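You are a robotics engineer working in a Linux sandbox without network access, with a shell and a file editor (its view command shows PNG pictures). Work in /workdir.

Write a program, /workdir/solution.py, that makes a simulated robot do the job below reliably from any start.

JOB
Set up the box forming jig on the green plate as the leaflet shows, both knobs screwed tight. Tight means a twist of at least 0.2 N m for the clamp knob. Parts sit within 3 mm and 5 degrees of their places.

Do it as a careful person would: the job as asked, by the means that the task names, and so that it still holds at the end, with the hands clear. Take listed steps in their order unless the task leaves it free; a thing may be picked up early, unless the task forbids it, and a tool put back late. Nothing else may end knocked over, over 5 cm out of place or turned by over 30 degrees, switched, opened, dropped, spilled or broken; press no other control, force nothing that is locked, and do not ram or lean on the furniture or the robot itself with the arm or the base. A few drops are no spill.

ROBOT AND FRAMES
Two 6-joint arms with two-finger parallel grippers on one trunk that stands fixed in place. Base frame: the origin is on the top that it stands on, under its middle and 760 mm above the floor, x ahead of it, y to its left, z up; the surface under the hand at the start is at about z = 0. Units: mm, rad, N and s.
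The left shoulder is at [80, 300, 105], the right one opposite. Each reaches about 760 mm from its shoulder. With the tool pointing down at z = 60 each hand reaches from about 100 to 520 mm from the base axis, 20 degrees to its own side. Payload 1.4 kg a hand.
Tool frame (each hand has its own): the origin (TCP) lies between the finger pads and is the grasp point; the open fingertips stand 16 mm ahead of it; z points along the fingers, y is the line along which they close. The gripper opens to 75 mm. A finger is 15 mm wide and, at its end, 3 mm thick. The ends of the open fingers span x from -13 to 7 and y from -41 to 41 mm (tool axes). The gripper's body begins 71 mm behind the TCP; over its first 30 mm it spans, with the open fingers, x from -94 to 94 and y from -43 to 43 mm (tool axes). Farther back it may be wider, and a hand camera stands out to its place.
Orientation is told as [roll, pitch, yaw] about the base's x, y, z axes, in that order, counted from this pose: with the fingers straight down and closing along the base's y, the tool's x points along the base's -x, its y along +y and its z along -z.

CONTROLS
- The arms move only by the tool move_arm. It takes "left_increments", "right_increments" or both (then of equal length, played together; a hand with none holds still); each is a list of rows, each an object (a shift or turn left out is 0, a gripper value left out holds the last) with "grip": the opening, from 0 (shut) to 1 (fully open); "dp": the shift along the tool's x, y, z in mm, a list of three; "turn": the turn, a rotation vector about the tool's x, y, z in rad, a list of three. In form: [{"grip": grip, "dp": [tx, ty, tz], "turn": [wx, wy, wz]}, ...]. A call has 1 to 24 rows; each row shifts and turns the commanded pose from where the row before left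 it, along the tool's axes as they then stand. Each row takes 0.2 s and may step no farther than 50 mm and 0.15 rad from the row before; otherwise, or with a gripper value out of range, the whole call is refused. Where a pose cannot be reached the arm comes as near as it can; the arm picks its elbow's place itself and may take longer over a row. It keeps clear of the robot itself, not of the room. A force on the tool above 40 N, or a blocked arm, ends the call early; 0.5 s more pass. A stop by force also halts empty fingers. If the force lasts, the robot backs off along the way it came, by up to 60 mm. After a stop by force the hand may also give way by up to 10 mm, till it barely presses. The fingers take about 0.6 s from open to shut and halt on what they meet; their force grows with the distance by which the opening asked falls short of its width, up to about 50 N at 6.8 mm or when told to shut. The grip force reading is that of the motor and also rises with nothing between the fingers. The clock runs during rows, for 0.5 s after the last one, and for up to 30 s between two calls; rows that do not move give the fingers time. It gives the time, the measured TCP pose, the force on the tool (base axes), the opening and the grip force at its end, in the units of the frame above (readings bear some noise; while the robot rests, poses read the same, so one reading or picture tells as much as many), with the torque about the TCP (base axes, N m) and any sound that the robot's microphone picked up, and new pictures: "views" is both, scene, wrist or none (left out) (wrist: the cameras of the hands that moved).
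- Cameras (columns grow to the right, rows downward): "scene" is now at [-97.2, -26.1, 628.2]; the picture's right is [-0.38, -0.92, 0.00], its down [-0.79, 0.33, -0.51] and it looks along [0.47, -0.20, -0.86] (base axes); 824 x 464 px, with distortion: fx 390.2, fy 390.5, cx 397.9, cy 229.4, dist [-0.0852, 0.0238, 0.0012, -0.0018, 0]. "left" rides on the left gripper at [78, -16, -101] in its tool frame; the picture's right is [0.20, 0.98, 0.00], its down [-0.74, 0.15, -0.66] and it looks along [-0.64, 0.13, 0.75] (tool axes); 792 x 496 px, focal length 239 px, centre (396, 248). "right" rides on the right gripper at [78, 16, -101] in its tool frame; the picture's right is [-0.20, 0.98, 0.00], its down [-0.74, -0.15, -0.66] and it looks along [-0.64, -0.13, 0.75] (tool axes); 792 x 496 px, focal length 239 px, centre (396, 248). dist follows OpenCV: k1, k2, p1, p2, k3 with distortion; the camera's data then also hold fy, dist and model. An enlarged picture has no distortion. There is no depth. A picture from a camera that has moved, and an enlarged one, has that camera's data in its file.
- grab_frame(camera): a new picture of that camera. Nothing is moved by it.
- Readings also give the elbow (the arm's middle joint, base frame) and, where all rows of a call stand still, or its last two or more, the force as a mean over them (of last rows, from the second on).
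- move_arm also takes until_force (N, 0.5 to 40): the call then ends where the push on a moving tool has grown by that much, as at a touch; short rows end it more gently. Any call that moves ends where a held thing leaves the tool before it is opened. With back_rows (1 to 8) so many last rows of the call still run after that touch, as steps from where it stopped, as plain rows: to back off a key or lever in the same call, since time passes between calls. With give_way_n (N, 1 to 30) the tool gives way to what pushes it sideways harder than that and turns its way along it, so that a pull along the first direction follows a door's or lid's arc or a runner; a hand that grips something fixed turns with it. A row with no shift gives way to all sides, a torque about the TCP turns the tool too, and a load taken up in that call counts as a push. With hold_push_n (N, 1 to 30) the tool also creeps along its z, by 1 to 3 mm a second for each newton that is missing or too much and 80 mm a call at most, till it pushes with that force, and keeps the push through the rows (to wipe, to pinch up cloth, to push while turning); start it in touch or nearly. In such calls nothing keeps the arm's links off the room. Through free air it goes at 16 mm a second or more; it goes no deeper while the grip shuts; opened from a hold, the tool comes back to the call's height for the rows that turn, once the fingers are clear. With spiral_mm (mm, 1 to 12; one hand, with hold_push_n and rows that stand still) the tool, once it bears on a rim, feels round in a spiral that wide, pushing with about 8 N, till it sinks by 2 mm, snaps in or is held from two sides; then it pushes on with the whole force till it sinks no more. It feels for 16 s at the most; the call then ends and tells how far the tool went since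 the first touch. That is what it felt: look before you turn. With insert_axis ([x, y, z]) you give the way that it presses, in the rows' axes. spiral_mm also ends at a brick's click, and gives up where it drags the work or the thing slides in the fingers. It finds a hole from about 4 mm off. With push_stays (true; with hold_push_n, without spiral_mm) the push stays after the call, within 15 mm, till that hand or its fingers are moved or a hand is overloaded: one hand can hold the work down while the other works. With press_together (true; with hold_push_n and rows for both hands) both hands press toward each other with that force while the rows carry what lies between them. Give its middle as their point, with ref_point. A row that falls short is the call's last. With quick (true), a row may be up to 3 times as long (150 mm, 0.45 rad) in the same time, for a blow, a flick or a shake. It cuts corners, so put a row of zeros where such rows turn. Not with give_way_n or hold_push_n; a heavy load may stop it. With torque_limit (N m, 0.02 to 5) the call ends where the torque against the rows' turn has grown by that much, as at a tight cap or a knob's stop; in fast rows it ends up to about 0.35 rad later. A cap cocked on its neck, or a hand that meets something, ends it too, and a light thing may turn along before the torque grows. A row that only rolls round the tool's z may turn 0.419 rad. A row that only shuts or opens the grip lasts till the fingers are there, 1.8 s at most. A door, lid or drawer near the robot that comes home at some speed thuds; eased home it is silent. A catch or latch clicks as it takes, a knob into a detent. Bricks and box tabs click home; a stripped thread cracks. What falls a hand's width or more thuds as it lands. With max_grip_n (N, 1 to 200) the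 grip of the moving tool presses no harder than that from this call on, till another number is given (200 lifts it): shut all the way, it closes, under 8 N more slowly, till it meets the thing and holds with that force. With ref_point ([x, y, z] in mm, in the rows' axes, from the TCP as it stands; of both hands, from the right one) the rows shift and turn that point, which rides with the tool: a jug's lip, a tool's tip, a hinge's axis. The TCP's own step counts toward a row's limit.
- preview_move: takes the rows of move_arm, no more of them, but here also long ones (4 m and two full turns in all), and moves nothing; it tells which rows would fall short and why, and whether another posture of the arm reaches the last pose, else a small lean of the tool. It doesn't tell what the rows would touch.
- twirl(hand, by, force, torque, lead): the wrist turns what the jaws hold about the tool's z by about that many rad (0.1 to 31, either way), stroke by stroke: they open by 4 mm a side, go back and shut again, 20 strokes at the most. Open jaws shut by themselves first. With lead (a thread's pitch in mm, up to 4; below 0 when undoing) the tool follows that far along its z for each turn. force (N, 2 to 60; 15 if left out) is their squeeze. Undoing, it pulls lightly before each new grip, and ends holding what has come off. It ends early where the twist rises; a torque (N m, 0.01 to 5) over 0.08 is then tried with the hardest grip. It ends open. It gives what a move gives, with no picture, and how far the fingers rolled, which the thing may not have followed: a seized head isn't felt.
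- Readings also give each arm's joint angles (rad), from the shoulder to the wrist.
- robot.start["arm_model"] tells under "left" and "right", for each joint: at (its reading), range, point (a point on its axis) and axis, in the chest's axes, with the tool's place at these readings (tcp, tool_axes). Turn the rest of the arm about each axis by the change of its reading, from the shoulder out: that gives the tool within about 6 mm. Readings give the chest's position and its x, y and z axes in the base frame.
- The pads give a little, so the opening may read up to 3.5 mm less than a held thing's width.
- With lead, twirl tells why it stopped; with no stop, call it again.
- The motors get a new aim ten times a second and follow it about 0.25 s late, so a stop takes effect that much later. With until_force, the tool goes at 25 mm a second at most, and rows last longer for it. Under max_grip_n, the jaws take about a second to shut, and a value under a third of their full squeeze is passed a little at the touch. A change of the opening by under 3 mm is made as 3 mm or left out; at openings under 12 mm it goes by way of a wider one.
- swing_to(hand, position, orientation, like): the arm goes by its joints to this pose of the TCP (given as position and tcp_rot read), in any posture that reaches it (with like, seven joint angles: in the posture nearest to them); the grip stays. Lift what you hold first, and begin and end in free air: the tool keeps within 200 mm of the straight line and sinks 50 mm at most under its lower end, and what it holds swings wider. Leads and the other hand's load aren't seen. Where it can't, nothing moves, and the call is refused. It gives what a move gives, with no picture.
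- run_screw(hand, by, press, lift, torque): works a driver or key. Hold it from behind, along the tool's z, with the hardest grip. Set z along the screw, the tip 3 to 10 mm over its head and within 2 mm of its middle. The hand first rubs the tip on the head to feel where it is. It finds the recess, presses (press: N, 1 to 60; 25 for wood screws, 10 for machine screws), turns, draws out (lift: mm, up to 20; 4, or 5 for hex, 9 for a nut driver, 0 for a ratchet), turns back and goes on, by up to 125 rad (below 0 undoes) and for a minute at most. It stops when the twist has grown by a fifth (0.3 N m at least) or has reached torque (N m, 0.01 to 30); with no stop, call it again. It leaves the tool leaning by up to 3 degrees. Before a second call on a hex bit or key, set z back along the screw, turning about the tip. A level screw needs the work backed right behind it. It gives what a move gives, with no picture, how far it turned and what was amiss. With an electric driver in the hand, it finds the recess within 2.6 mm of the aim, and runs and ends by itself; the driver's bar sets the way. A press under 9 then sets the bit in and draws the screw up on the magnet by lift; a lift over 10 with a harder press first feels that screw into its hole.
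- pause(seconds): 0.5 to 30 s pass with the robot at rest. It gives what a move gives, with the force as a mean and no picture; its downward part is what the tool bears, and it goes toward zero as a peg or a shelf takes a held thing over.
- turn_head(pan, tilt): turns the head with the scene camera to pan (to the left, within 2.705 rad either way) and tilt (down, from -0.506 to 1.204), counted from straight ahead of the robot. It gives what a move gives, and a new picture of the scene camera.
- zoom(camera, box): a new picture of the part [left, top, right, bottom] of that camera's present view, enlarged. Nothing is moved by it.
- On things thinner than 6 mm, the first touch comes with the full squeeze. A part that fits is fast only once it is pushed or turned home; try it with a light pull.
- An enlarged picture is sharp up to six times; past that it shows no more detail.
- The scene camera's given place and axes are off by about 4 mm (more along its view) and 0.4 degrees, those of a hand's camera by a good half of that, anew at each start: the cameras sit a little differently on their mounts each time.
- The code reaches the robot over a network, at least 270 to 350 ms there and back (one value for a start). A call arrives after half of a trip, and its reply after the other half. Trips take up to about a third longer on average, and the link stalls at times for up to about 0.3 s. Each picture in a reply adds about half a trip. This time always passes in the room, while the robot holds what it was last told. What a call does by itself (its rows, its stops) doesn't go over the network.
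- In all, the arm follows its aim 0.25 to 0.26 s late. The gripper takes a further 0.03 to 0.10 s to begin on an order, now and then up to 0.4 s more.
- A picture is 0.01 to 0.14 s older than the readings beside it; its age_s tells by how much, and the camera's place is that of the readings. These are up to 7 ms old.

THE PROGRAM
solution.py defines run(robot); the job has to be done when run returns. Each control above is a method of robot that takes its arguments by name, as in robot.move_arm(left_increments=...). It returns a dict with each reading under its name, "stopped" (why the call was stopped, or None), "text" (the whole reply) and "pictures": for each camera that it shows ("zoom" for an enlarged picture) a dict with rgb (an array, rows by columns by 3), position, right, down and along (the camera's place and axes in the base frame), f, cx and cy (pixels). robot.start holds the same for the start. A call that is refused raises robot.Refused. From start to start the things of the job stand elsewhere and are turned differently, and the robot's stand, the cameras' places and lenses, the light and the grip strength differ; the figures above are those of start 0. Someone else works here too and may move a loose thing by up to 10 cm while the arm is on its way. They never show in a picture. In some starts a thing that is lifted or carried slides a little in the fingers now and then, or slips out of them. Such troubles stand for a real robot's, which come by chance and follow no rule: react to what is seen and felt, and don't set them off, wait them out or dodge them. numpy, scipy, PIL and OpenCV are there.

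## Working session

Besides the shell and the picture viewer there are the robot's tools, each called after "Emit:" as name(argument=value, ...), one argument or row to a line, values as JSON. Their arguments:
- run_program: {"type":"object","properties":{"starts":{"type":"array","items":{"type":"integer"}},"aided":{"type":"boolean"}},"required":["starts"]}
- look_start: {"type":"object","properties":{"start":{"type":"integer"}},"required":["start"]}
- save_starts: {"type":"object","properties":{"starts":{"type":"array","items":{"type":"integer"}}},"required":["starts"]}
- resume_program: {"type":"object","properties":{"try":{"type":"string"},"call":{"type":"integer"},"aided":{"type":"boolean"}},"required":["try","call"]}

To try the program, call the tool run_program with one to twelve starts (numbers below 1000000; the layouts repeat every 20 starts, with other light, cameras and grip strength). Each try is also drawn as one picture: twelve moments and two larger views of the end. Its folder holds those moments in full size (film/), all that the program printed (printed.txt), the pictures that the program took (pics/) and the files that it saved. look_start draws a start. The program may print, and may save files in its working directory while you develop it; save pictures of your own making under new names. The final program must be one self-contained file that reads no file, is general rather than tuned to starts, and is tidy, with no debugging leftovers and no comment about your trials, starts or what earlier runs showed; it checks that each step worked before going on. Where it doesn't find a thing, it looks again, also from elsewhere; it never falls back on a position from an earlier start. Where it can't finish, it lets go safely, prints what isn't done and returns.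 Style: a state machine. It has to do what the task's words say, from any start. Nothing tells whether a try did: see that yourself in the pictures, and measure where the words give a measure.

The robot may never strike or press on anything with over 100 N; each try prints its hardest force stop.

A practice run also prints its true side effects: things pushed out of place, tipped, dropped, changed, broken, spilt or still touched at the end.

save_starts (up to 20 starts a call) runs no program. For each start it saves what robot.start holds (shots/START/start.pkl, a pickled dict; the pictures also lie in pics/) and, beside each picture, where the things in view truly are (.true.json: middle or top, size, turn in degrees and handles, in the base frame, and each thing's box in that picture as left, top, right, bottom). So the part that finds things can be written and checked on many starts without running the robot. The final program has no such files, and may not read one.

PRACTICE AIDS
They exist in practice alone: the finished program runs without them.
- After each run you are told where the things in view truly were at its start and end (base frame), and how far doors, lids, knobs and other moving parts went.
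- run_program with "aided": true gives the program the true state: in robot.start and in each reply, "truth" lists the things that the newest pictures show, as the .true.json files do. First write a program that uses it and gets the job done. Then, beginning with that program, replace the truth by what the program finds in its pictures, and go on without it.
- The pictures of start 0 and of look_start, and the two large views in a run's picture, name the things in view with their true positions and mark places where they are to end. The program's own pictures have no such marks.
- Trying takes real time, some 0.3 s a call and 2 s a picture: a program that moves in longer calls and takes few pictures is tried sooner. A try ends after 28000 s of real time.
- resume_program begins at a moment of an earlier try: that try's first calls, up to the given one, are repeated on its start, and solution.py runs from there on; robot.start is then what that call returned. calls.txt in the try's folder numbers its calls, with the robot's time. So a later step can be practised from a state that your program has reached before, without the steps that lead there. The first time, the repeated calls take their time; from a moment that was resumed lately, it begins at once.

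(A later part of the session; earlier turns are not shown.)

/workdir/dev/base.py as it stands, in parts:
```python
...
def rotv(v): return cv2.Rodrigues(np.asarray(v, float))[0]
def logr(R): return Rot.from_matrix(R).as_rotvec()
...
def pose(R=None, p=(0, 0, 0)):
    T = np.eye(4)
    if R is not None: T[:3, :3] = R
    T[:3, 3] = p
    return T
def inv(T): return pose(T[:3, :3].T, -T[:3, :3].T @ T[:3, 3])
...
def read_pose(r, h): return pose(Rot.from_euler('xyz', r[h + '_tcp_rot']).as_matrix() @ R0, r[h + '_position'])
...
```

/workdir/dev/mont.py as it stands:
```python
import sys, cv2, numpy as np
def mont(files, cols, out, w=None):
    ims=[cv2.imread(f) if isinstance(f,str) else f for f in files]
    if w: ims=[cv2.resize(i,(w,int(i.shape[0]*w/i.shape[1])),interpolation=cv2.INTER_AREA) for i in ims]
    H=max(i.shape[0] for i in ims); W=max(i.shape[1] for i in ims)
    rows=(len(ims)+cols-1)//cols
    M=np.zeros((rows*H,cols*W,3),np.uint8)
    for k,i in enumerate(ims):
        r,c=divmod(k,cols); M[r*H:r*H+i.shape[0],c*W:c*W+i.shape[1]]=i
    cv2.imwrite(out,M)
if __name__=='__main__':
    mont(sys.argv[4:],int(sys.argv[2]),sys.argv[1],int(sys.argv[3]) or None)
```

```bash
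cd /workdir; d=$(ls -d runs/* | tail -1); ls $d; cat $d/printed.txt; ls $d/pics | grep png | tr '\n' ' '
```

```text
calls.txt
film
film.png
log.pkl
pics
printed.txt
solution.py
right 1.2 cmd [ 380. -297.  200.] err [ 11.8  -0.2 -48.2] [ 0.29  0.4  -0.  ] [7.3, 0.9, 1.8] None
t: 1.2
left_position: [398.1, 296.5, 112.6]
left_tcp_rot: [-0.005, 0.019, -0.002]
left_ft_force: [0.9, 0.3, -0.2]
left_wrist_torque: [0.0, -0.02, 0.03]
left_grip_width: 75.1
left_grasp_force: 0.0
left_joint angles: [0.007, 0.449, 0.0, 1.326, 1.386, 1.566, 0.005]
left_elbow: [195.0, 298.8, 343.0]
right_position: [391.8, -297.2, 151.8]
right_tcp_rot: [0.005, 0.007, 0.0]
right_ft_force: [7.3, 0.9, 1.8]
right_wrist_torque: [-0.01, 0.01, -0.08]
right_grip_width: 75.1
right_grasp_force: 0.0
right_joint angles: [0.005, 0.426, 0.0, 1.199, 1.522, 1.566, 0.005]
right_elbow: [188.9, -299.0, 344.9]
right hand out of reach, approached as far as the arm can: row 2 (row 2: joint 4 at its end (1 is at the shoulder); short by 20.0 mm and 0.0 rad)
right joints allow a turn about the tool's z of: [2.094, -2.094]
chest position: [0.1, -0.0, 104.9]
chest axes: [[1.0, 0.0, 0.0], [0.0, 1.0, 0.0], [0.0, 0.0, 1.0]]
head pan, tilt: [-0.126, 1.07]
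right 4.1 cmd [ 200. -620.  200.] err [ 22.5  20.2 -47.9] [-0.5   0.31  4.53] [-1.2, 1.6, -0.8] None
t: 5.6
left_position: [398.1, 296.6, 112.6]
left_tcp_rot: [-0.005, 0.019, -0.002]
left_ft_force: [-0.4, 0.2, -0.1]
left_wrist_torque: [0.04, 0.04, 0.0]
left_grip_width: 75.1
left_grasp_force: 0.1
left_joint angles: [0.007, 0.449, 0.0, 1.326, 1.386, 1.566, 0.005]
left_elbow: [195.0, 298.8, 343.0]
right_position: [222.6, -599.8, 152.2]
right_tcp_rot: [-0.009, -0.005, -1.021]
right_ft_force: [-0.2, 2.8, -1.8]
right_wrist_torque: [-0.01, -0.02, 0.02]
right_grip_width: 75.1
right_grasp_force: 0.0
right_joint angles: [-1.063, 0.457, 0.0, 1.154, 1.527, 1.58, -0.042]
right_elbow: [126.1, -419.0, 342.0]
chest position: [0.1, -0.0, 104.9]
chest axes: [[1.0, 0.0, 0.0], [0.0, 1.0, 0.0], [0.0, 0.0, 1.0]]
head pan, tilt: [-0.351, 0.998]
right 13.8 cmd [ 260. -400.  200.] err [  3.7  25.8 -47.9] [-0.01  0.4   4.13] [4.1, -1.6, 1.9] None
right 15.0 cmd [ 260. -400.  140.] err [  4.6  25.7 -45.1] [-0.17 -0.12  4.18] [0.0, -0.7, 2.1] None
right 16.7 cmd [ 300. -300.  150.] err [ -4.7  28.8 -49.7] [0.17 0.12 4.3 ] [-2.3, -1.7, -1.1] None
right 18.5 cmd [ 300. -155.  150.] err [-17.5  30.9 -50.8] [0.5  0.42 4.41] [-3.7, -2.1, -1.8] None
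right 20.0 cmd [ 300. -155.   80.] err [-17.1  29.7 -47. ] [0.57 0.19 4.3 ] [0.0, 1.7, 1.7] None
right 21.2 cmd [ 299. -155.   80.] err [-16.5  29.9 -46.9] [0.56 0.31 4.3 ] [1.3, 1.5, 1.0] None
right 22.3 cmd [ 298. -155.   80.] err [-15.5  29.8 -46.9] [0.5  0.31 4.3 ] [0.3, 0.6, 0.7] None
right 23.4 cmd [ 297. -155.   80.] err [-16.1  28.6 -48. ] [0.38 0.64 4.29] [0.6, -0.3, 0.3] None
right 24.5 cmd [ 296. -155.   80.] err [-16.5  28.7 -48.2] [0.26 0.7  4.41] [-1.7, 0.1, -0.7] None
right 25.6 cmd [ 295. -155.   80.] err [-16.6  28.5 -48.8] [0.14 0.81 4.3 ] [1.3, 1.2, 0.0] None
right 26.7 cmd [ 294. -155.   80.] err [-15.6  28.5 -48.2] [0.26 0.81 4.3 ] [1.1, 0.1, 0.1] None
right 27.8 cmd [ 293. -155.   80.] err [-16.2  27.8 -49. ] [0.26 0.81 4.3 ] [0.9, 0.7, -0.2] None
right 28.8 cmd [ 292. -155.   80.] err [-15.5  27.5 -49.5] [0.14 0.81 4.3 ] [1.7, 1.0, 0.4] None
right 29.9 cmd [ 291. -155.   80.] err [-15.3  27.3 -49.7] [0.14 0.81 4.3 ] [0.5, 1.0, -0.3] None
right 31.0 cmd [ 290. -155.   80.] err [-14.3  27.3 -49.7] [0.14 0.81 4.3 ] [0.5, 0.8, -0.4] None
right 32.1 cmd [ 291. -155.   80.] err [-15.   27.6 -49.7] [0.26 0.81 4.3 ] [-1.4, -0.7, -0.2] None
right 33.2 cmd [ 292. -155.   80.] err [-16.1  27.8 -49.6] [0.26 0.81 4.3 ] [-0.4, -1.2, -0.1] None
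right 34.3 cmd [ 293. -155.   80.] err [-15.7  28.5 -49.3] [0.27 0.58 4.18] [-1.5, -0.8, -1.1] None
right 35.4 cmd [ 294. -155.   80.] err [-15.3  28.3 -48.4] [0.38 0.53 4.07] [-3.3, -1.6, -0.5] None
right 36.4 cmd [ 295. -155.   80.] err [-16.5  28.6 -48.1] [0.38 0.53 4.24] [-1.5, -0.8, -0.3] None
right 37.7 cmd [ 296. -155.   80.] err [-16.7  29.3 -47.7] [0.38 0.53 4.24] [-0.8, -1.0, 0.0] None
right 38.8 cmd [ 297. -155.   80.] err [-16.9  28.6 -48.6] [0.38 0.53 4.3 ] [-3.0, -1.0, -0.4] None
right 39.9 cmd [ 298. -155.   80.] err [-16.6  29.4 -48. ] [0.38 0.53 4.3 ] [-3.6, -0.3, 0.0] None
right 41.1 cmd [ 299. -155.   80.] err [-17.5  28.9 -48.4] [0.38 0.64 4.29] [-0.7, -1.0, -1.1] None
right 42.1 cmd [ 300. -155.   80.] err [-16.8  28.8 -48.6] [0.38 0.64 4.29] [-3.5, -1.3, 0.0] None
right 43.4 cmd [ 300. -154.   80.] err [-17.1  28.9 -49.3] [0.26 0.64 4.41] [-1.7, -1.0, -0.4] None
right 44.4 cmd [ 300. -153.   80.] err [-15.6  28.7 -48.1] [0.38 0.53 4.41] [-1.7, -1.0, -0.6] None
right 45.5 cmd [ 300. -152.   80.] err [-15.5  27.8 -48.1] [0.38 0.53 4.41] [-1.3, -0.8, -0.5] None
right 46.5 cmd [ 300. -151.   80.] err [-15.8  27.2 -48.6] [0.38 0.53 4.41] [-0.7, -0.5, 0.4] None
right 47.7 cmd [ 300. -150.   80.] err [-15.7  27.8 -47.9] [0.38 0.53 4.3 ] [-1.9, -1.4, 0.0] None
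right 48.7 cmd [ 300. -149.   80.] err [-15.8  27.5 -48.3] [0.38 0.53 4.3 ] [-1.5, -1.5, 0.7] None
right 49.9 cmd [ 300. -148.   80.] err [-16.8  27.8 -48.2] [0.38 0.65 4.41] [0.2, -1.7, 0.4] None
right 51.0 cmd [ 300. -147.   80.] err [-17.1  27.5 -48.1] [0.38 0.59 4.3 ] [0.0, -0.4, 0.0] None
right 52.1 cmd [ 300. -146.   80.] err [-16.7  27.3 -47.8] [0.38 0.53 4.3 ] [-1.2, -1.5, -1.0] None
right 53.2 cmd [ 300. -145.   80.] err [-15.8  27.2 -48.3] [0.38 0.53 4.3 ] [-1.0, -1.3, -0.5] None
right 54.2 cmd [ 300. -146.   80.] err [-15.8  28.2 -48.2] [0.38 0.53 4.3 ] [0.0, -0.9, 0.2] None
right 55.3 cmd [ 300. -147.   80.] err [-15.8  28.5 -48. ] [0.38 0.53 4.3 ] [3.5, 1.9, -0.5] None
right 56.4 cmd [ 300. -148.   80.] err [-15.5  28.9 -48.5] [0.38 0.53 4.3 ] [0.2, -0.7, -0.7] None
right 57.5 cmd [ 300. -149.   80.] err [-15.6  29.9 -48.5] [0.38 0.53 4.3 ] [0.9, -0.5, -0.5] None
right 58.6 cmd [ 300. -150.   80.] err [-16.5  29.7 -49.1] [0.2  0.81 4.3 ] [0.3, 1.0, 0.1] None
right 59.6 cmd [ 300. -151.   80.] err [-16.5  30.4 -49.2] [0.14 0.81 4.53] [-0.3, -0.4, -1.1] None
right 60.7 cmd [ 300. -152.   80.] err [-15.7  30.1 -48.7] [0.2 0.7 4.3] [1.9, 0.6, -0.7] None
right 61.8 cmd [ 300. -153.   80.] err [-15.2  30.  -48.8] [0.2 0.7 4.3] [1.4, 2.3, -0.4] None
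right 62.9 cmd [ 300. -154.   80.] err [-15.3  30.1 -48.5] [0.2 0.7 4.3] [-0.2, 0.6, -0.2] None
right 64.0 cmd [ 300. -155.   80.] err [-16.3  29.8 -49.3] [0.2  0.81 4.41] [1.3, 0.0, -0.8] None
right 66.3 cmd [ 300. -155.   80.] err [-14.9  27.3 -49. ] [-0.19  0.56  4.18] [-1.1, -1.2, -2.0] None
right 68.9 cmd [ 300. -155.   80.] err [-15.3  27.9 -49.8] [-0.31  0.79  3.95] [0.1, 0.5, -0.1] None
right 71.3 cmd [ 300. -155.   80.] err [-13.4  27.8 -49.1] [-0.27  0.7   3.61] [1.1, 3.6, 0.8] None
right 75.0 cmd [ 300. -155.   80.] err [-15.6  28.1 -49.1] [-0.05  0.2   4.58] [-1.6, -0.5, 0.5] None
right 78.8 cmd [ 300. -155.   80.] err [-15.4  27.5 -49.9] [-0.55  0.76  4.41] [-2.5, 0.3, -1.5] None
right 81.1 cmd [ 300. -155.   80.] err [-14.9  28.7 -49.3] [-0.32  0.44  4.3 ] [3.5, 0.3, -0.6] None
right 84.3 cmd [ 300. -155.   80.] err [-14.7  27.5 -48. ] [0.05 0.29 3.78] [-2.8, -3.4, 0.4] None
56.0 0.2 [284.2, -127.3, 32.6] 85.8
38.0 0.1 [285.7, -126.9, 32.9] 87.3
22.9 0.1 [286.1, -126.8, 32.8] 88.8
0.0 38.7 [284.3, -127.7, 31.6] 90.2
74.8 0.2 [284.5, -127.4, 31.7] 91.9
left 93.4 cmd [380. 297. 150.] err [1.1 0.3 0.5] [-0.   -0.11 -0.11] [4.6, -0.2, 2.1] None
left 95.7 cmd [260.  85. 150.] err [1.2 0.  4. ] [-0.29  0.12 -0.29] [-2.4, 2.6, -1.9] None
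left 97.1 cmd [260.  85.  85.] err [ 2.7 -3.2  3. ] [-0.52 -0.17 -0.12] [2.4, -0.1, 1.7] None
left 101.0 cmd [260.  85.  85.] err [ 2.   0.1 -0.8] [0.29 0.29 0.29] [0.4, -0.5, -0.4] None
left 102.7 cmd [350.  85.  85.] err [0.4 0.1 0.4] [ 0.11  0.   -0.06] [-4.9, 3.5, -2.1] None
left hand would fall short: row 2 (row 2: the arm would meet the other arm; short by 263.0 mm and 0.0 rad; no clear posture reaches the last pose from here)
000_left.png 000_right.png 000_scene.png 003_scene.png 004_zoom.png 005_zoom.png 006_zoom.png 007_zoom.png 008_zoom.png 009_zoom.png 010_zoom.png 011_zoom.png 012_zoom.png 015_right.png 016_right.png 017_right.png 018_right.png 068_right.png 069_right.png 070_right.png 072_right.png 073_right.png 075_right.png 076_right.png 078_right.png 079_right.png 080_right.png 081_right.png 083_right.png 085_left.png 087_left.png 088_left.png 090_left.png 
```

```bash
cd /workdir; d=runs/003_start12/pics; python3 dev/mont.py out/a.png 2 0 $d/00[4-9]_zoom.png $d/01[0-1]_zoom.png;  python3 dev/mont.py out/b.png 2 0 $d/{016,017,018,069,080,081}_right.png $d/{087,090}_left.png
```

```text
(no output)
```

View /workdir/out/a.png

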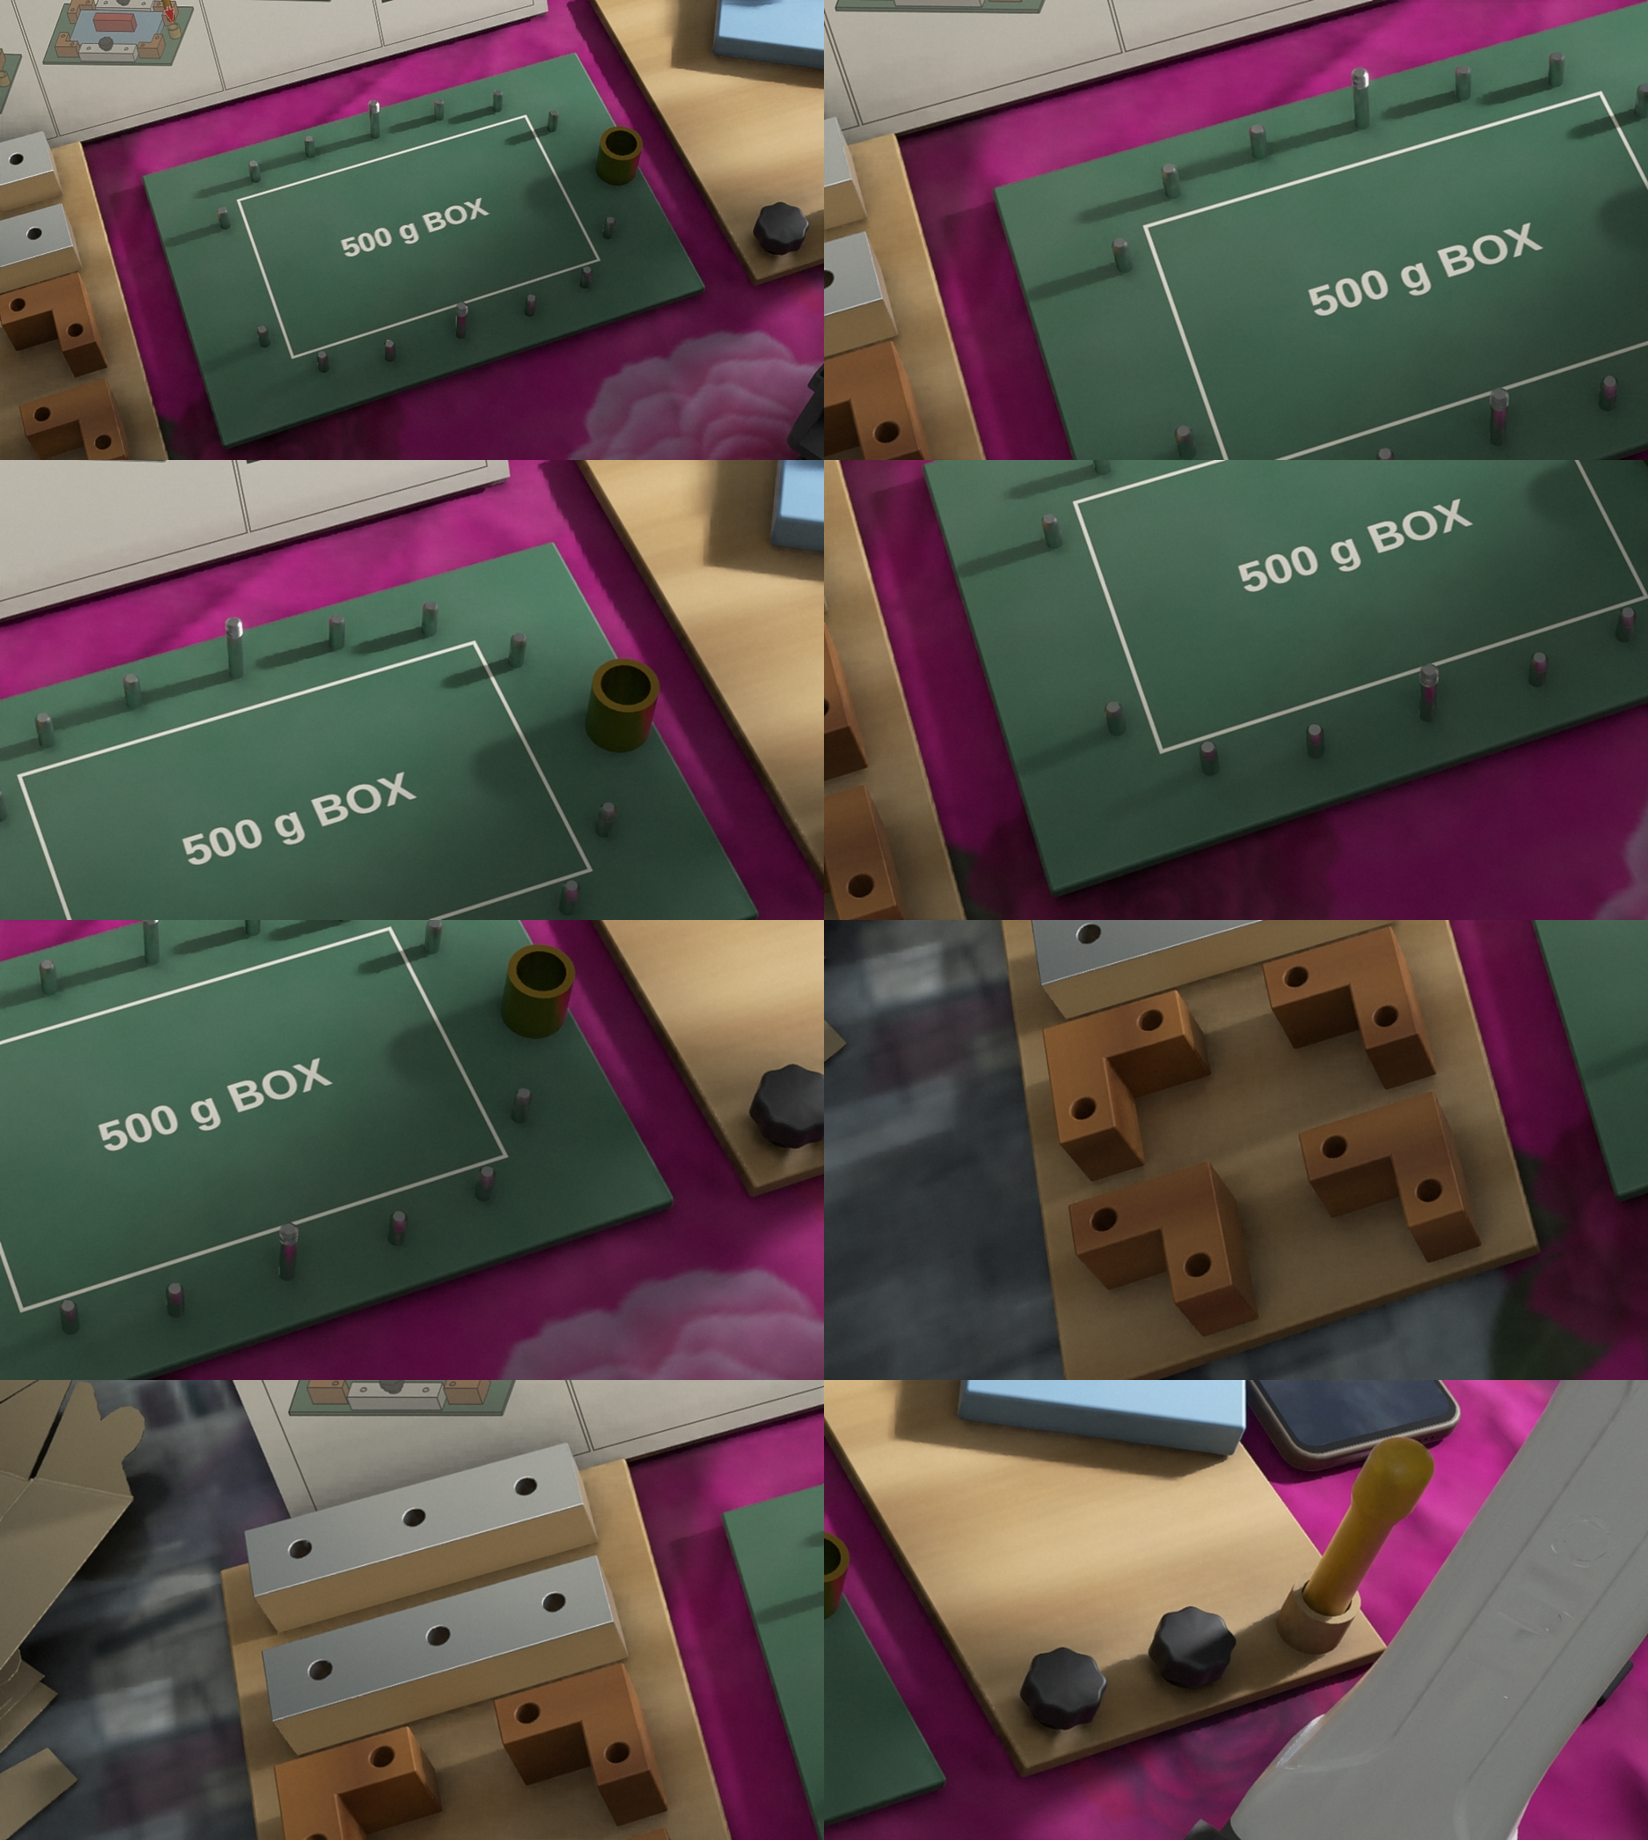

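View /workdir/out/b.png

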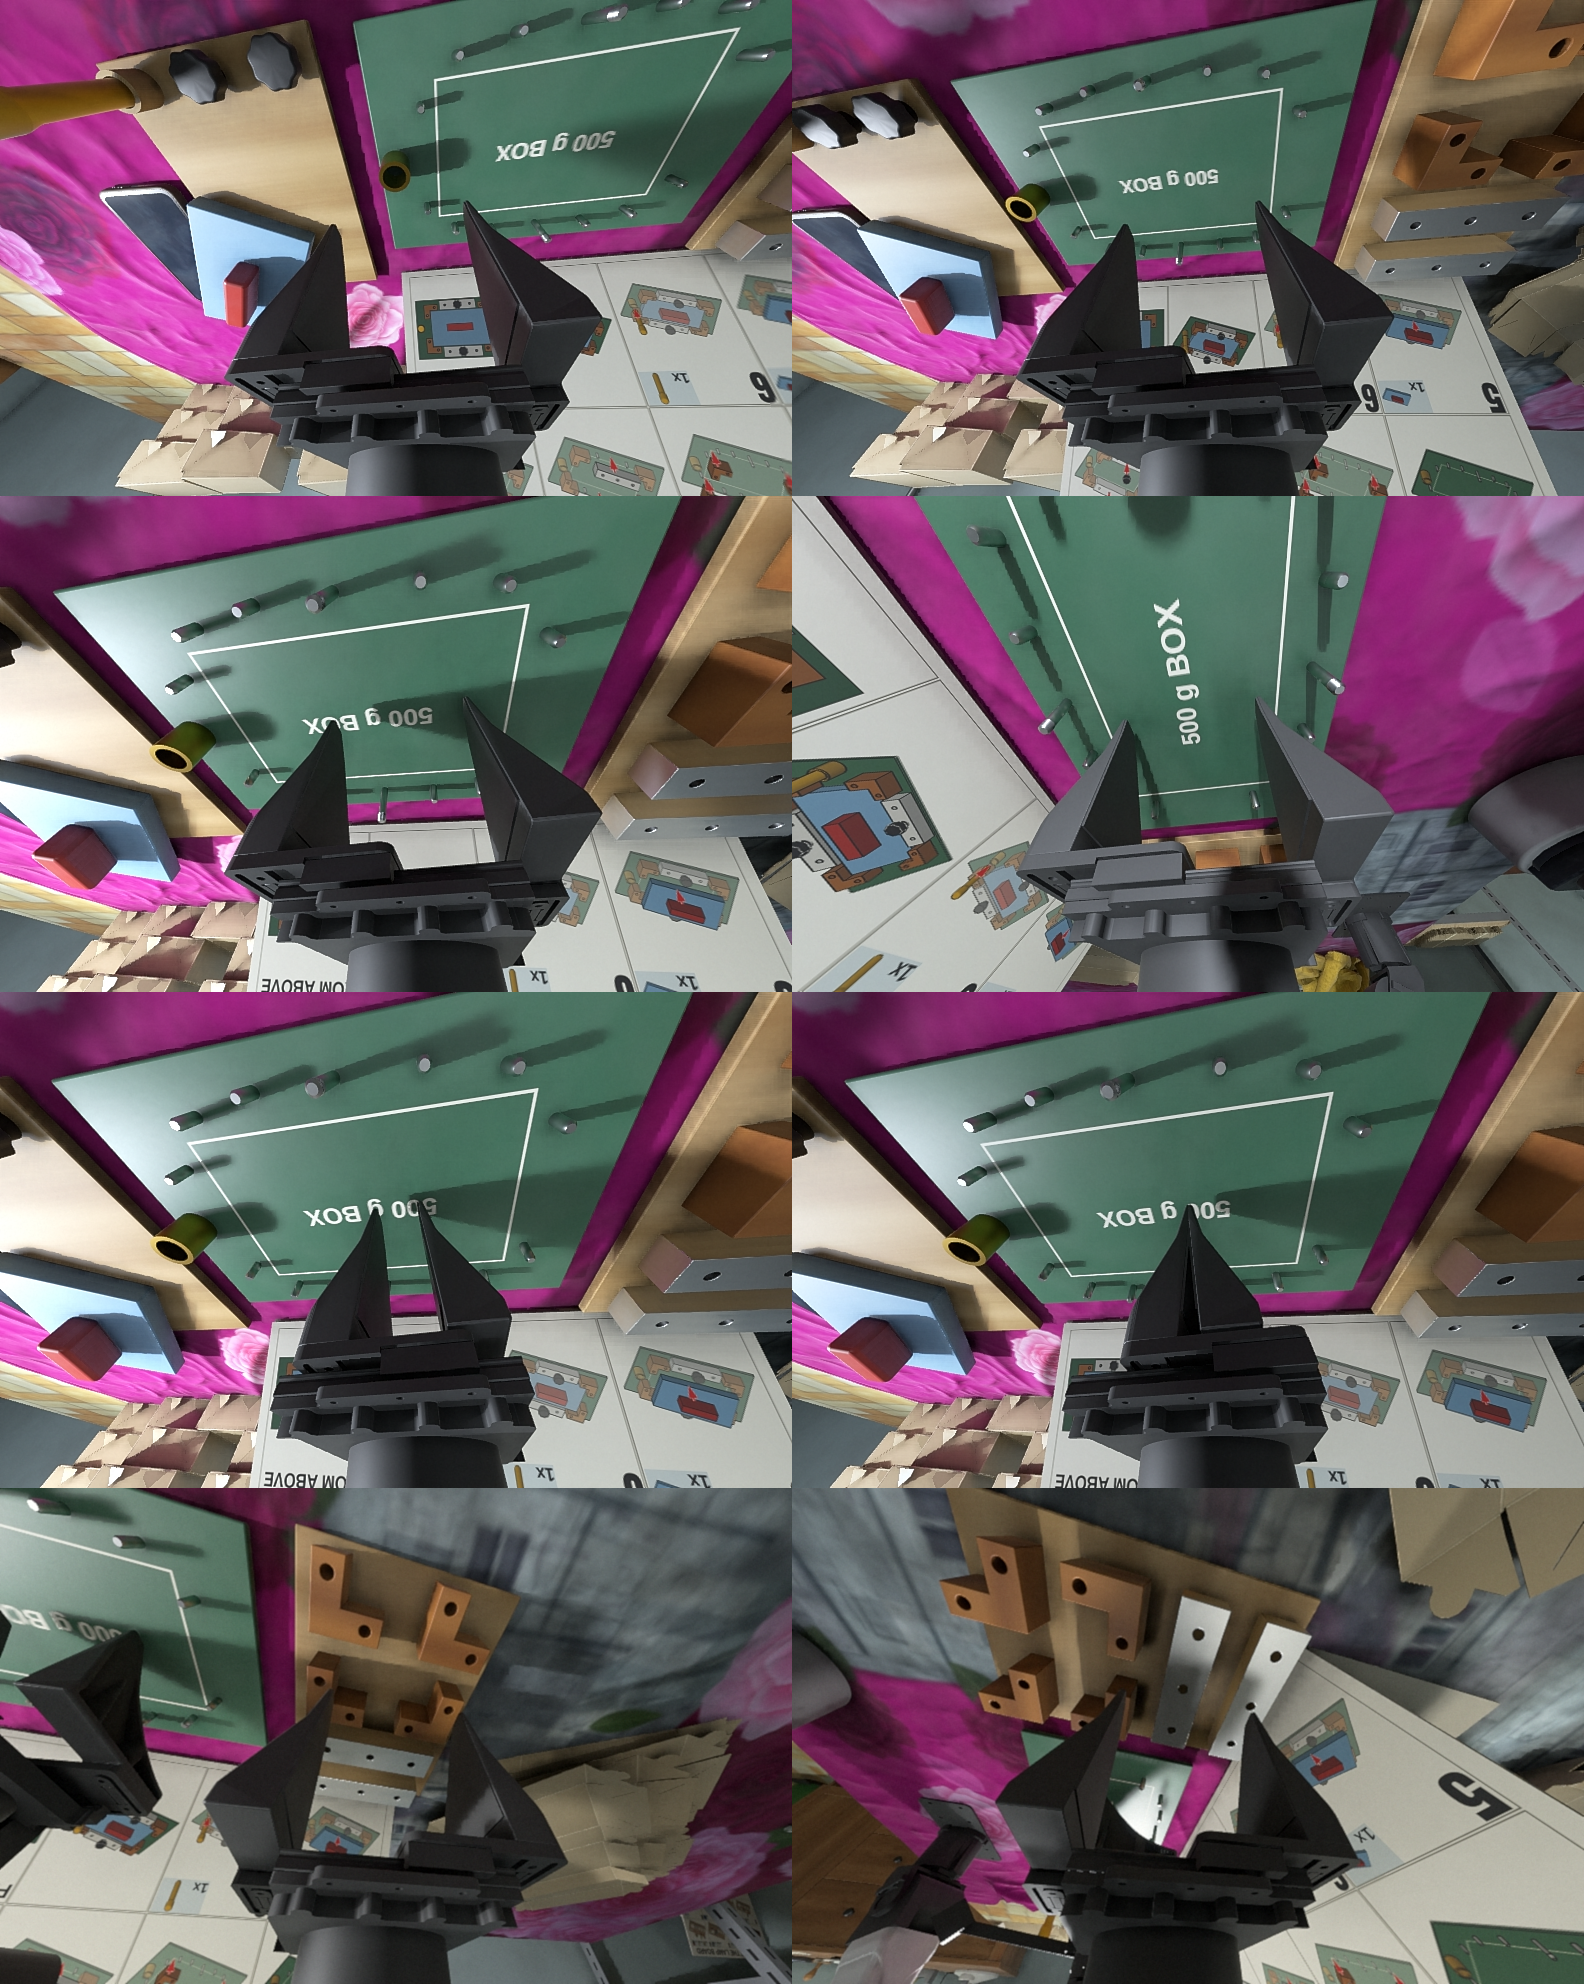

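```bash
cd /workdir; cat > dev/util.py <<'EOF'
import sys; sys.path.insert(0,'/workdir/dev')
from base import *
from mont import mont
class Cam:
    def __init__(s,p):
        s.img=p['rgb']; s.f=p['f']; s.cx=p['cx']; s.cy=p['cy']; s.fy=p.get('fy',s.f)
        R=np.array([p['right'],p['down'],p['along']],float).T
        U,_,Vt=np.linalg.svd(R); s.T=pose(U@Vt,p['position'])
    def proj(s,X,T=None):
        T=s.T if T is None else T
        c=(np.asarray(X,float)-T[:3,3])@T[:3,:3]
        return np.stack([s.cx+s.f*c[...,0]/c[...,2], s.cy+s.fy*c[...,1]/c[...,2]],-1)
    def back(s,uv,z,T=None):
        T=s.T if T is None else T
        uv=np.asarray(uv,float)
        d=np.stack([(uv[...,0]-s.cx)/s.f,(uv[...,1]-s.cy)/s.fy,np.ones(uv.shape[:-1])],-1)@T[:3,:3].T
        return T[:3,3]+d*((z-T[2,3])/d[...,2])[...,None]
def load(run):
    import glob
    return pickle.load(open(glob.glob(f'/workdir/runs/{run:03d}_*/log.pkl')[0],'rb'))
EOF
python3 - <<'EOF'
import sys; sys.path.insert(0,'dev')
from util import *
from scipy.optimize import least_squares
L=load(3)
c=Cam(L[4][2]['pictures']['zoom']); print(c.f,c.cx,c.cy,c.img.shape)
# plate corners, rect corners
pc=np.array([[144,176],[576,53],[704,286],[224,443]])
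print(c.back(pc,8).round(1))
rc=np.array([[238,201],[526,116],[599,260],[293,357]])
print(c.back(rc,8).round(1))
pins=np.array([[254,164],[309,140],[439,103],[498,95],[553,114],[610,220],[587,270],[531,298],[390,343],[323,354],[263,329],[223,211]])
for z in (20,22): print(z,c.back(pins,z).round(1).tolist())
print(c.back([[374,103],[462,308]],38.5).round(1))
print(c.back([[620,141]],36).round(1))
c=Cam(L[9][2]['pictures']['zoom'])
o=np.array([824,920])
print('block',c.back(np.array([[1069,1205],[1211,1163],[1243,1280],[1178,1301],[1163,1231],[1077,1257],[1104,1219],[1198,1265]])-o,38).round(1))
c=Cam(L[10][2]['pictures']['zoom'])
o=np.array([0,1380])
print('fence',c.back(np.array([[262,1652],[598,1556],[616,1620],[272,1721],[320,1669],[438,1635],[554,1602]])-o,32).round(1))
EOF
```

```text
1325.0 427.5 236.8 (460, 824, 3)
[[ 378.   -22.8    8. ]
 [ 377.5 -293.6    8. ]
 [ 200.9 -292.7    8. ]
 [ 201.2  -22.     8. ]]
[[ 342.5  -69.     8. ]
 [ 342.8 -246.2    8. ]
 [ 235.9 -245.7    8. ]
 [ 236.2  -69.3    8. ]]
20 [[355.6, -83.5, 20.0], [361.1, -118.0, 20.0], [360.8, -197.6, 20.0], [354.5, -232.4, 20.0], [330.4, -257.2, 20.0], [251.2, -257.8, 20.0], [225.9, -232.8, 20.0], [220.2, -197.7, 20.0], [220.4, -118.3, 20.0], [226.2, -83.5, 20.0], [251.1, -58.4, 20.0], [330.5, -58.5, 20.0]]
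22 [[354.1, -83.3, 22.0], [359.6, -117.7, 22.0], [359.4, -197.1, 22.0], [353.1, -231.7, 22.0], [329.0, -256.5, 22.0], [250.1, -257.0, 22.0], [224.9, -232.1, 22.0], [219.2, -197.1, 22.0], [219.3, -118.0, 22.0], [225.2, -83.3, 22.0], [250.0, -58.3, 22.0], [329.1, -58.4, 22.0]]
[[ 359.8 -157.7   38.5]
 [ 217.4 -156.9   38.5]]
[[ 288.7 -278.9   36. ]]
block [[241.2 138.5  38. ]
 [240.3  94.8  38. ]
 [198.1  92.1  38. ]
 [198.2 111.7  38. ]
 [222.5 112.5  38. ]
 [222.9 138.4  38. ]
 [232.7 129.   38. ]
 [207.7 104.1  38. ]]
fence [[357.  138.6  32. ]
 [356.9  23.2  32. ]
 [328.4  22.8  32. ]
 [328.4 138.8  32. ]
 [343.4 121.   32. ]
 [343.3  81.3  32. ]
 [343.1  41.4  32. ]]
```

```bash
cd /workdir; python3 - <<'EOF'
import sys; sys.path.insert(0,'dev')
from util import *
L=load(3)
def fk(m,q):
    T=np.eye(4)
    for i in range(7):
        if i==2: continue
        a=np.array(m['axis'][i]);a/=np.linalg.norm(a);p=np.array(m['point'][i])+[0,0,105]
        R=rotv(a*(q[i]-m['at'][i])); T=T@pose(R,p-R@p)
    return T@pose(np.array(m['tool_axes']).T,np.array(m['tcp'])+[0,0,105])
am=L[0][2]['arm_model']
for i,(n,k,r) in enumerate(L):
    if n=='move_arm' and i%4==0:
        for h in ('left','right'):
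            if h+'_increments' in k:
                T=fk(am[h],r[h+'_joint angles']);M=read_pose(r,h)
                print(i,h,(T[:3,3]-M[:3,3]).round(1),np.degrees(logr(T[:3,:3]@M[:3,:3].T)).round(2), r[h+'_joint angles'])
for i,(n,k,r) in enumerate(L):
    for h in ('left','right'):
        if h in r.get('pictures',{}) and i in(0,16,18,61,66,75):
            c=Cam(r['pictures'][h]); X=inv(read_pose(r,h))@c.T
            print(i,h,X[:3].round(4).tolist())
print(L[2][2].keys())
print(L[-2][2]['truth'][-8:])
EOF
```

```text
16 right [-0.3 -0.4 -0.2] [-0.07  0.06 -0.1 ] [0.586, 0.192, 0.0, 1.719, 1.234, 1.56, 0.511]
20 right [-0.3  0.3 -0. ] [-0.   -0.06  0.12] [0.585, 0.244, 0.0, 1.929, 0.974, 1.56, 0.508]
24 right [ 0.1 -0.2  0. ] [-0.04  0.01  0.01] [0.588, 0.236, 0.0, 1.944, 0.972, 1.56, 0.513]
28 right [-0.   0.2 -0.1] [-0.01 -0.03  0.01] [0.59, 0.234, 0.0, 1.95, 0.967, 1.56, 0.515]
32 right [0.1 0.2 0. ] [ 0.05 -0.04  0.07] [0.588, 0.236, 0.0, 1.939, 0.97, 1.56, 0.513]
36 right [ 0.2  0.  -0.3] [-0.   -0.06  0.01] [0.583, 0.248, 0.0, 1.927, 0.972, 1.56, 0.508]
40 right [0.2 0.  0. ] [ 0.05 -0.05  0.01] [0.583, 0.258, 0.0, 1.911, 0.976, 1.56, 0.506]
44 right [ 0.2 -0.1  0. ] [-0.01 -0.06 -0.11] [0.595, 0.264, 0.0, 1.904, 0.979, 1.56, 0.52]
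48 right [-0.2 -0.1 -0.4] [-0.02  0.06  0.01] [0.6, 0.271, 0.0, 1.897, 0.979, 1.56, 0.525]
52 right [0.2 0.2 0. ] [ 0.08 -0.08  0.01] [0.595, 0.269, 0.0, 1.902, 0.979, 1.56, 0.52]
56 right [ 0.1 -0.5 -0. ] [-0.05  0.02  0.01] [0.583, 0.264, 0.0, 1.906, 0.981, 1.562, 0.508]
60 right [ 0.1 -0.   0. ] [ 0.01 -0.04  0.01] [0.803, 0.12, 0.0, 2.08, 0.953, 1.566, -1.56]
64 right [0.1 0.2 0.1] [ 0.04 -0.01  0.01] [0.576, 0.253, 0.0, 1.916, 0.976, 1.567, 0.51]
68 right [-0.1  0.  -0.4] [-0.03  0.06  0.12] [0.579, 0.255, 0.0, 1.918, 0.977, 1.569, 0.504]
72 left [-0.1 -0.3  0.3] [-0.02 -0.01 -0.  ] [0.723, 0.22, 0.0, 1.726, 1.187, 1.566, 0.721]
0 left [[0.2047, -0.7391, -0.6417, 78.4857], [0.9788, 0.1553, 0.1334, -15.9536], [0.0011, -0.6554, 0.7553, -100.0484]]
0 right [[-0.2026, -0.7392, -0.6423, 78.1176], [0.9793, -0.1512, -0.1348, 16.2525], [0.0025, -0.6563, 0.7545, -100.513]]
16 right [[-0.2027, -0.7396, -0.6418, 78.1518], [0.9792, -0.1514, -0.1348, 16.3091], [0.0026, -0.6558, 0.7549, -100.6127]]
61 right [[-0.2027, -0.7404, -0.6408, 78.089], [0.9792, -0.1527, -0.1332, 15.8221], [0.0008, -0.6545, 0.756, -101.0347]]
66 right [[-0.2023, -0.739, -0.6426, 78.4489], [0.9793, -0.1518, -0.1337, 16.1903], [0.0013, -0.6563, 0.7545, -100.7416]]
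dict_keys(['stopped', 'text', 't', 'left_position', 'left_tcp_rot', 'left_ft_force', 'left_wrist_torque', 'left_grip_width', 'left_grasp_force', 'left_joint angles', 'left_elbow', 'right_position', 'right_tcp_rot', 'right_ft_force', 'right_wrist_torque', 'right_grip_width', 'right_grasp_force', 'right_joint angles', 'right_elbow', 'right hand out of reach, approached as far as the arm can', "right joints allow a turn about the tool's z of", 'chest position', 'chest axes', 'head pan, tilt', 'truth', 'pictures'])
[{'name': 'creasing stick', 'centre': [213.0, -447.0, 59.0], 'size': [21.0, 21.0, 102.0], 'yaw': -90.0, 'tilt': 0, 'foot_top_z': [8.0, 110.0]}, {'name': 'clamp knob', 'centre': [213.0, -341.0, 19.0], 'size': [28.0, 28.0, 21.0], 'yaw': -90.0, 'tilt': 0, 'foot_top_z': [8.0, 29.0]}, {'name': 'clamp knob', 'centre': [213.0, -393.0, 19.0], 'size': [28.0, 28.0, 21.0], 'yaw': -90.0, 'tilt': 0, 'foot_top_z': [8.0, 29.0]}, {'name': 'jig block board', 'centre': [305.0, 85.0, 4.0], 'size': [150.0, 225.0, 8.0], 'yaw': -90.0, 'tilt': 0, 'foot_top_z': [0.0, 8.0]}, {'name': 'near lid corner tab', 'centre': [350.0, 242.0, 1.0], 'handles': [[359.0, 229.0, 1.0]], 'moves': 'turns', 'axis': [-0.88, -0.48, 0.0], 'pivot': [342.0, 259.0, 1.0], 'now': 0.0, 'shut_open': [90.0, 0.0]}, {'name': 'far front hook tab', 'centre': [476.0, 192.0, 26.0], 'handles': [[487.0, 181.0, 32.0]], 'moves': 'turns', 'axis': [-0.63, -0.75, 0.21], 'pivot': [461.0, 199.0, 20.0], 'now': 20.0, 'shut_open': [90.0, 0.0]}, {'name': 'near lid corner tab', 'centre': [384.0, 245.0, 2.0], 'handles': [[394.0, 234.0, 2.0]], 'moves': 'turns', 'axis': [-0.79, -0.62, 0.0], 'pivot': [373.0, 260.0, 2.0], 'now': 0.0, 'shut_open': [90.0, 0.0]}, {'name': 'near lid corner tab', 'centre': [393.0, 249.0, 3.0], 'handles': [[403.0, 237.0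, 3.0]], 'moves': 'turns', 'axis': [-0.8, -0.6, 0.0], 'pivot': [383.0, 264.0, 3.0], 'now': 0.0, 'shut_open': [90.0, 0.0]}]
```

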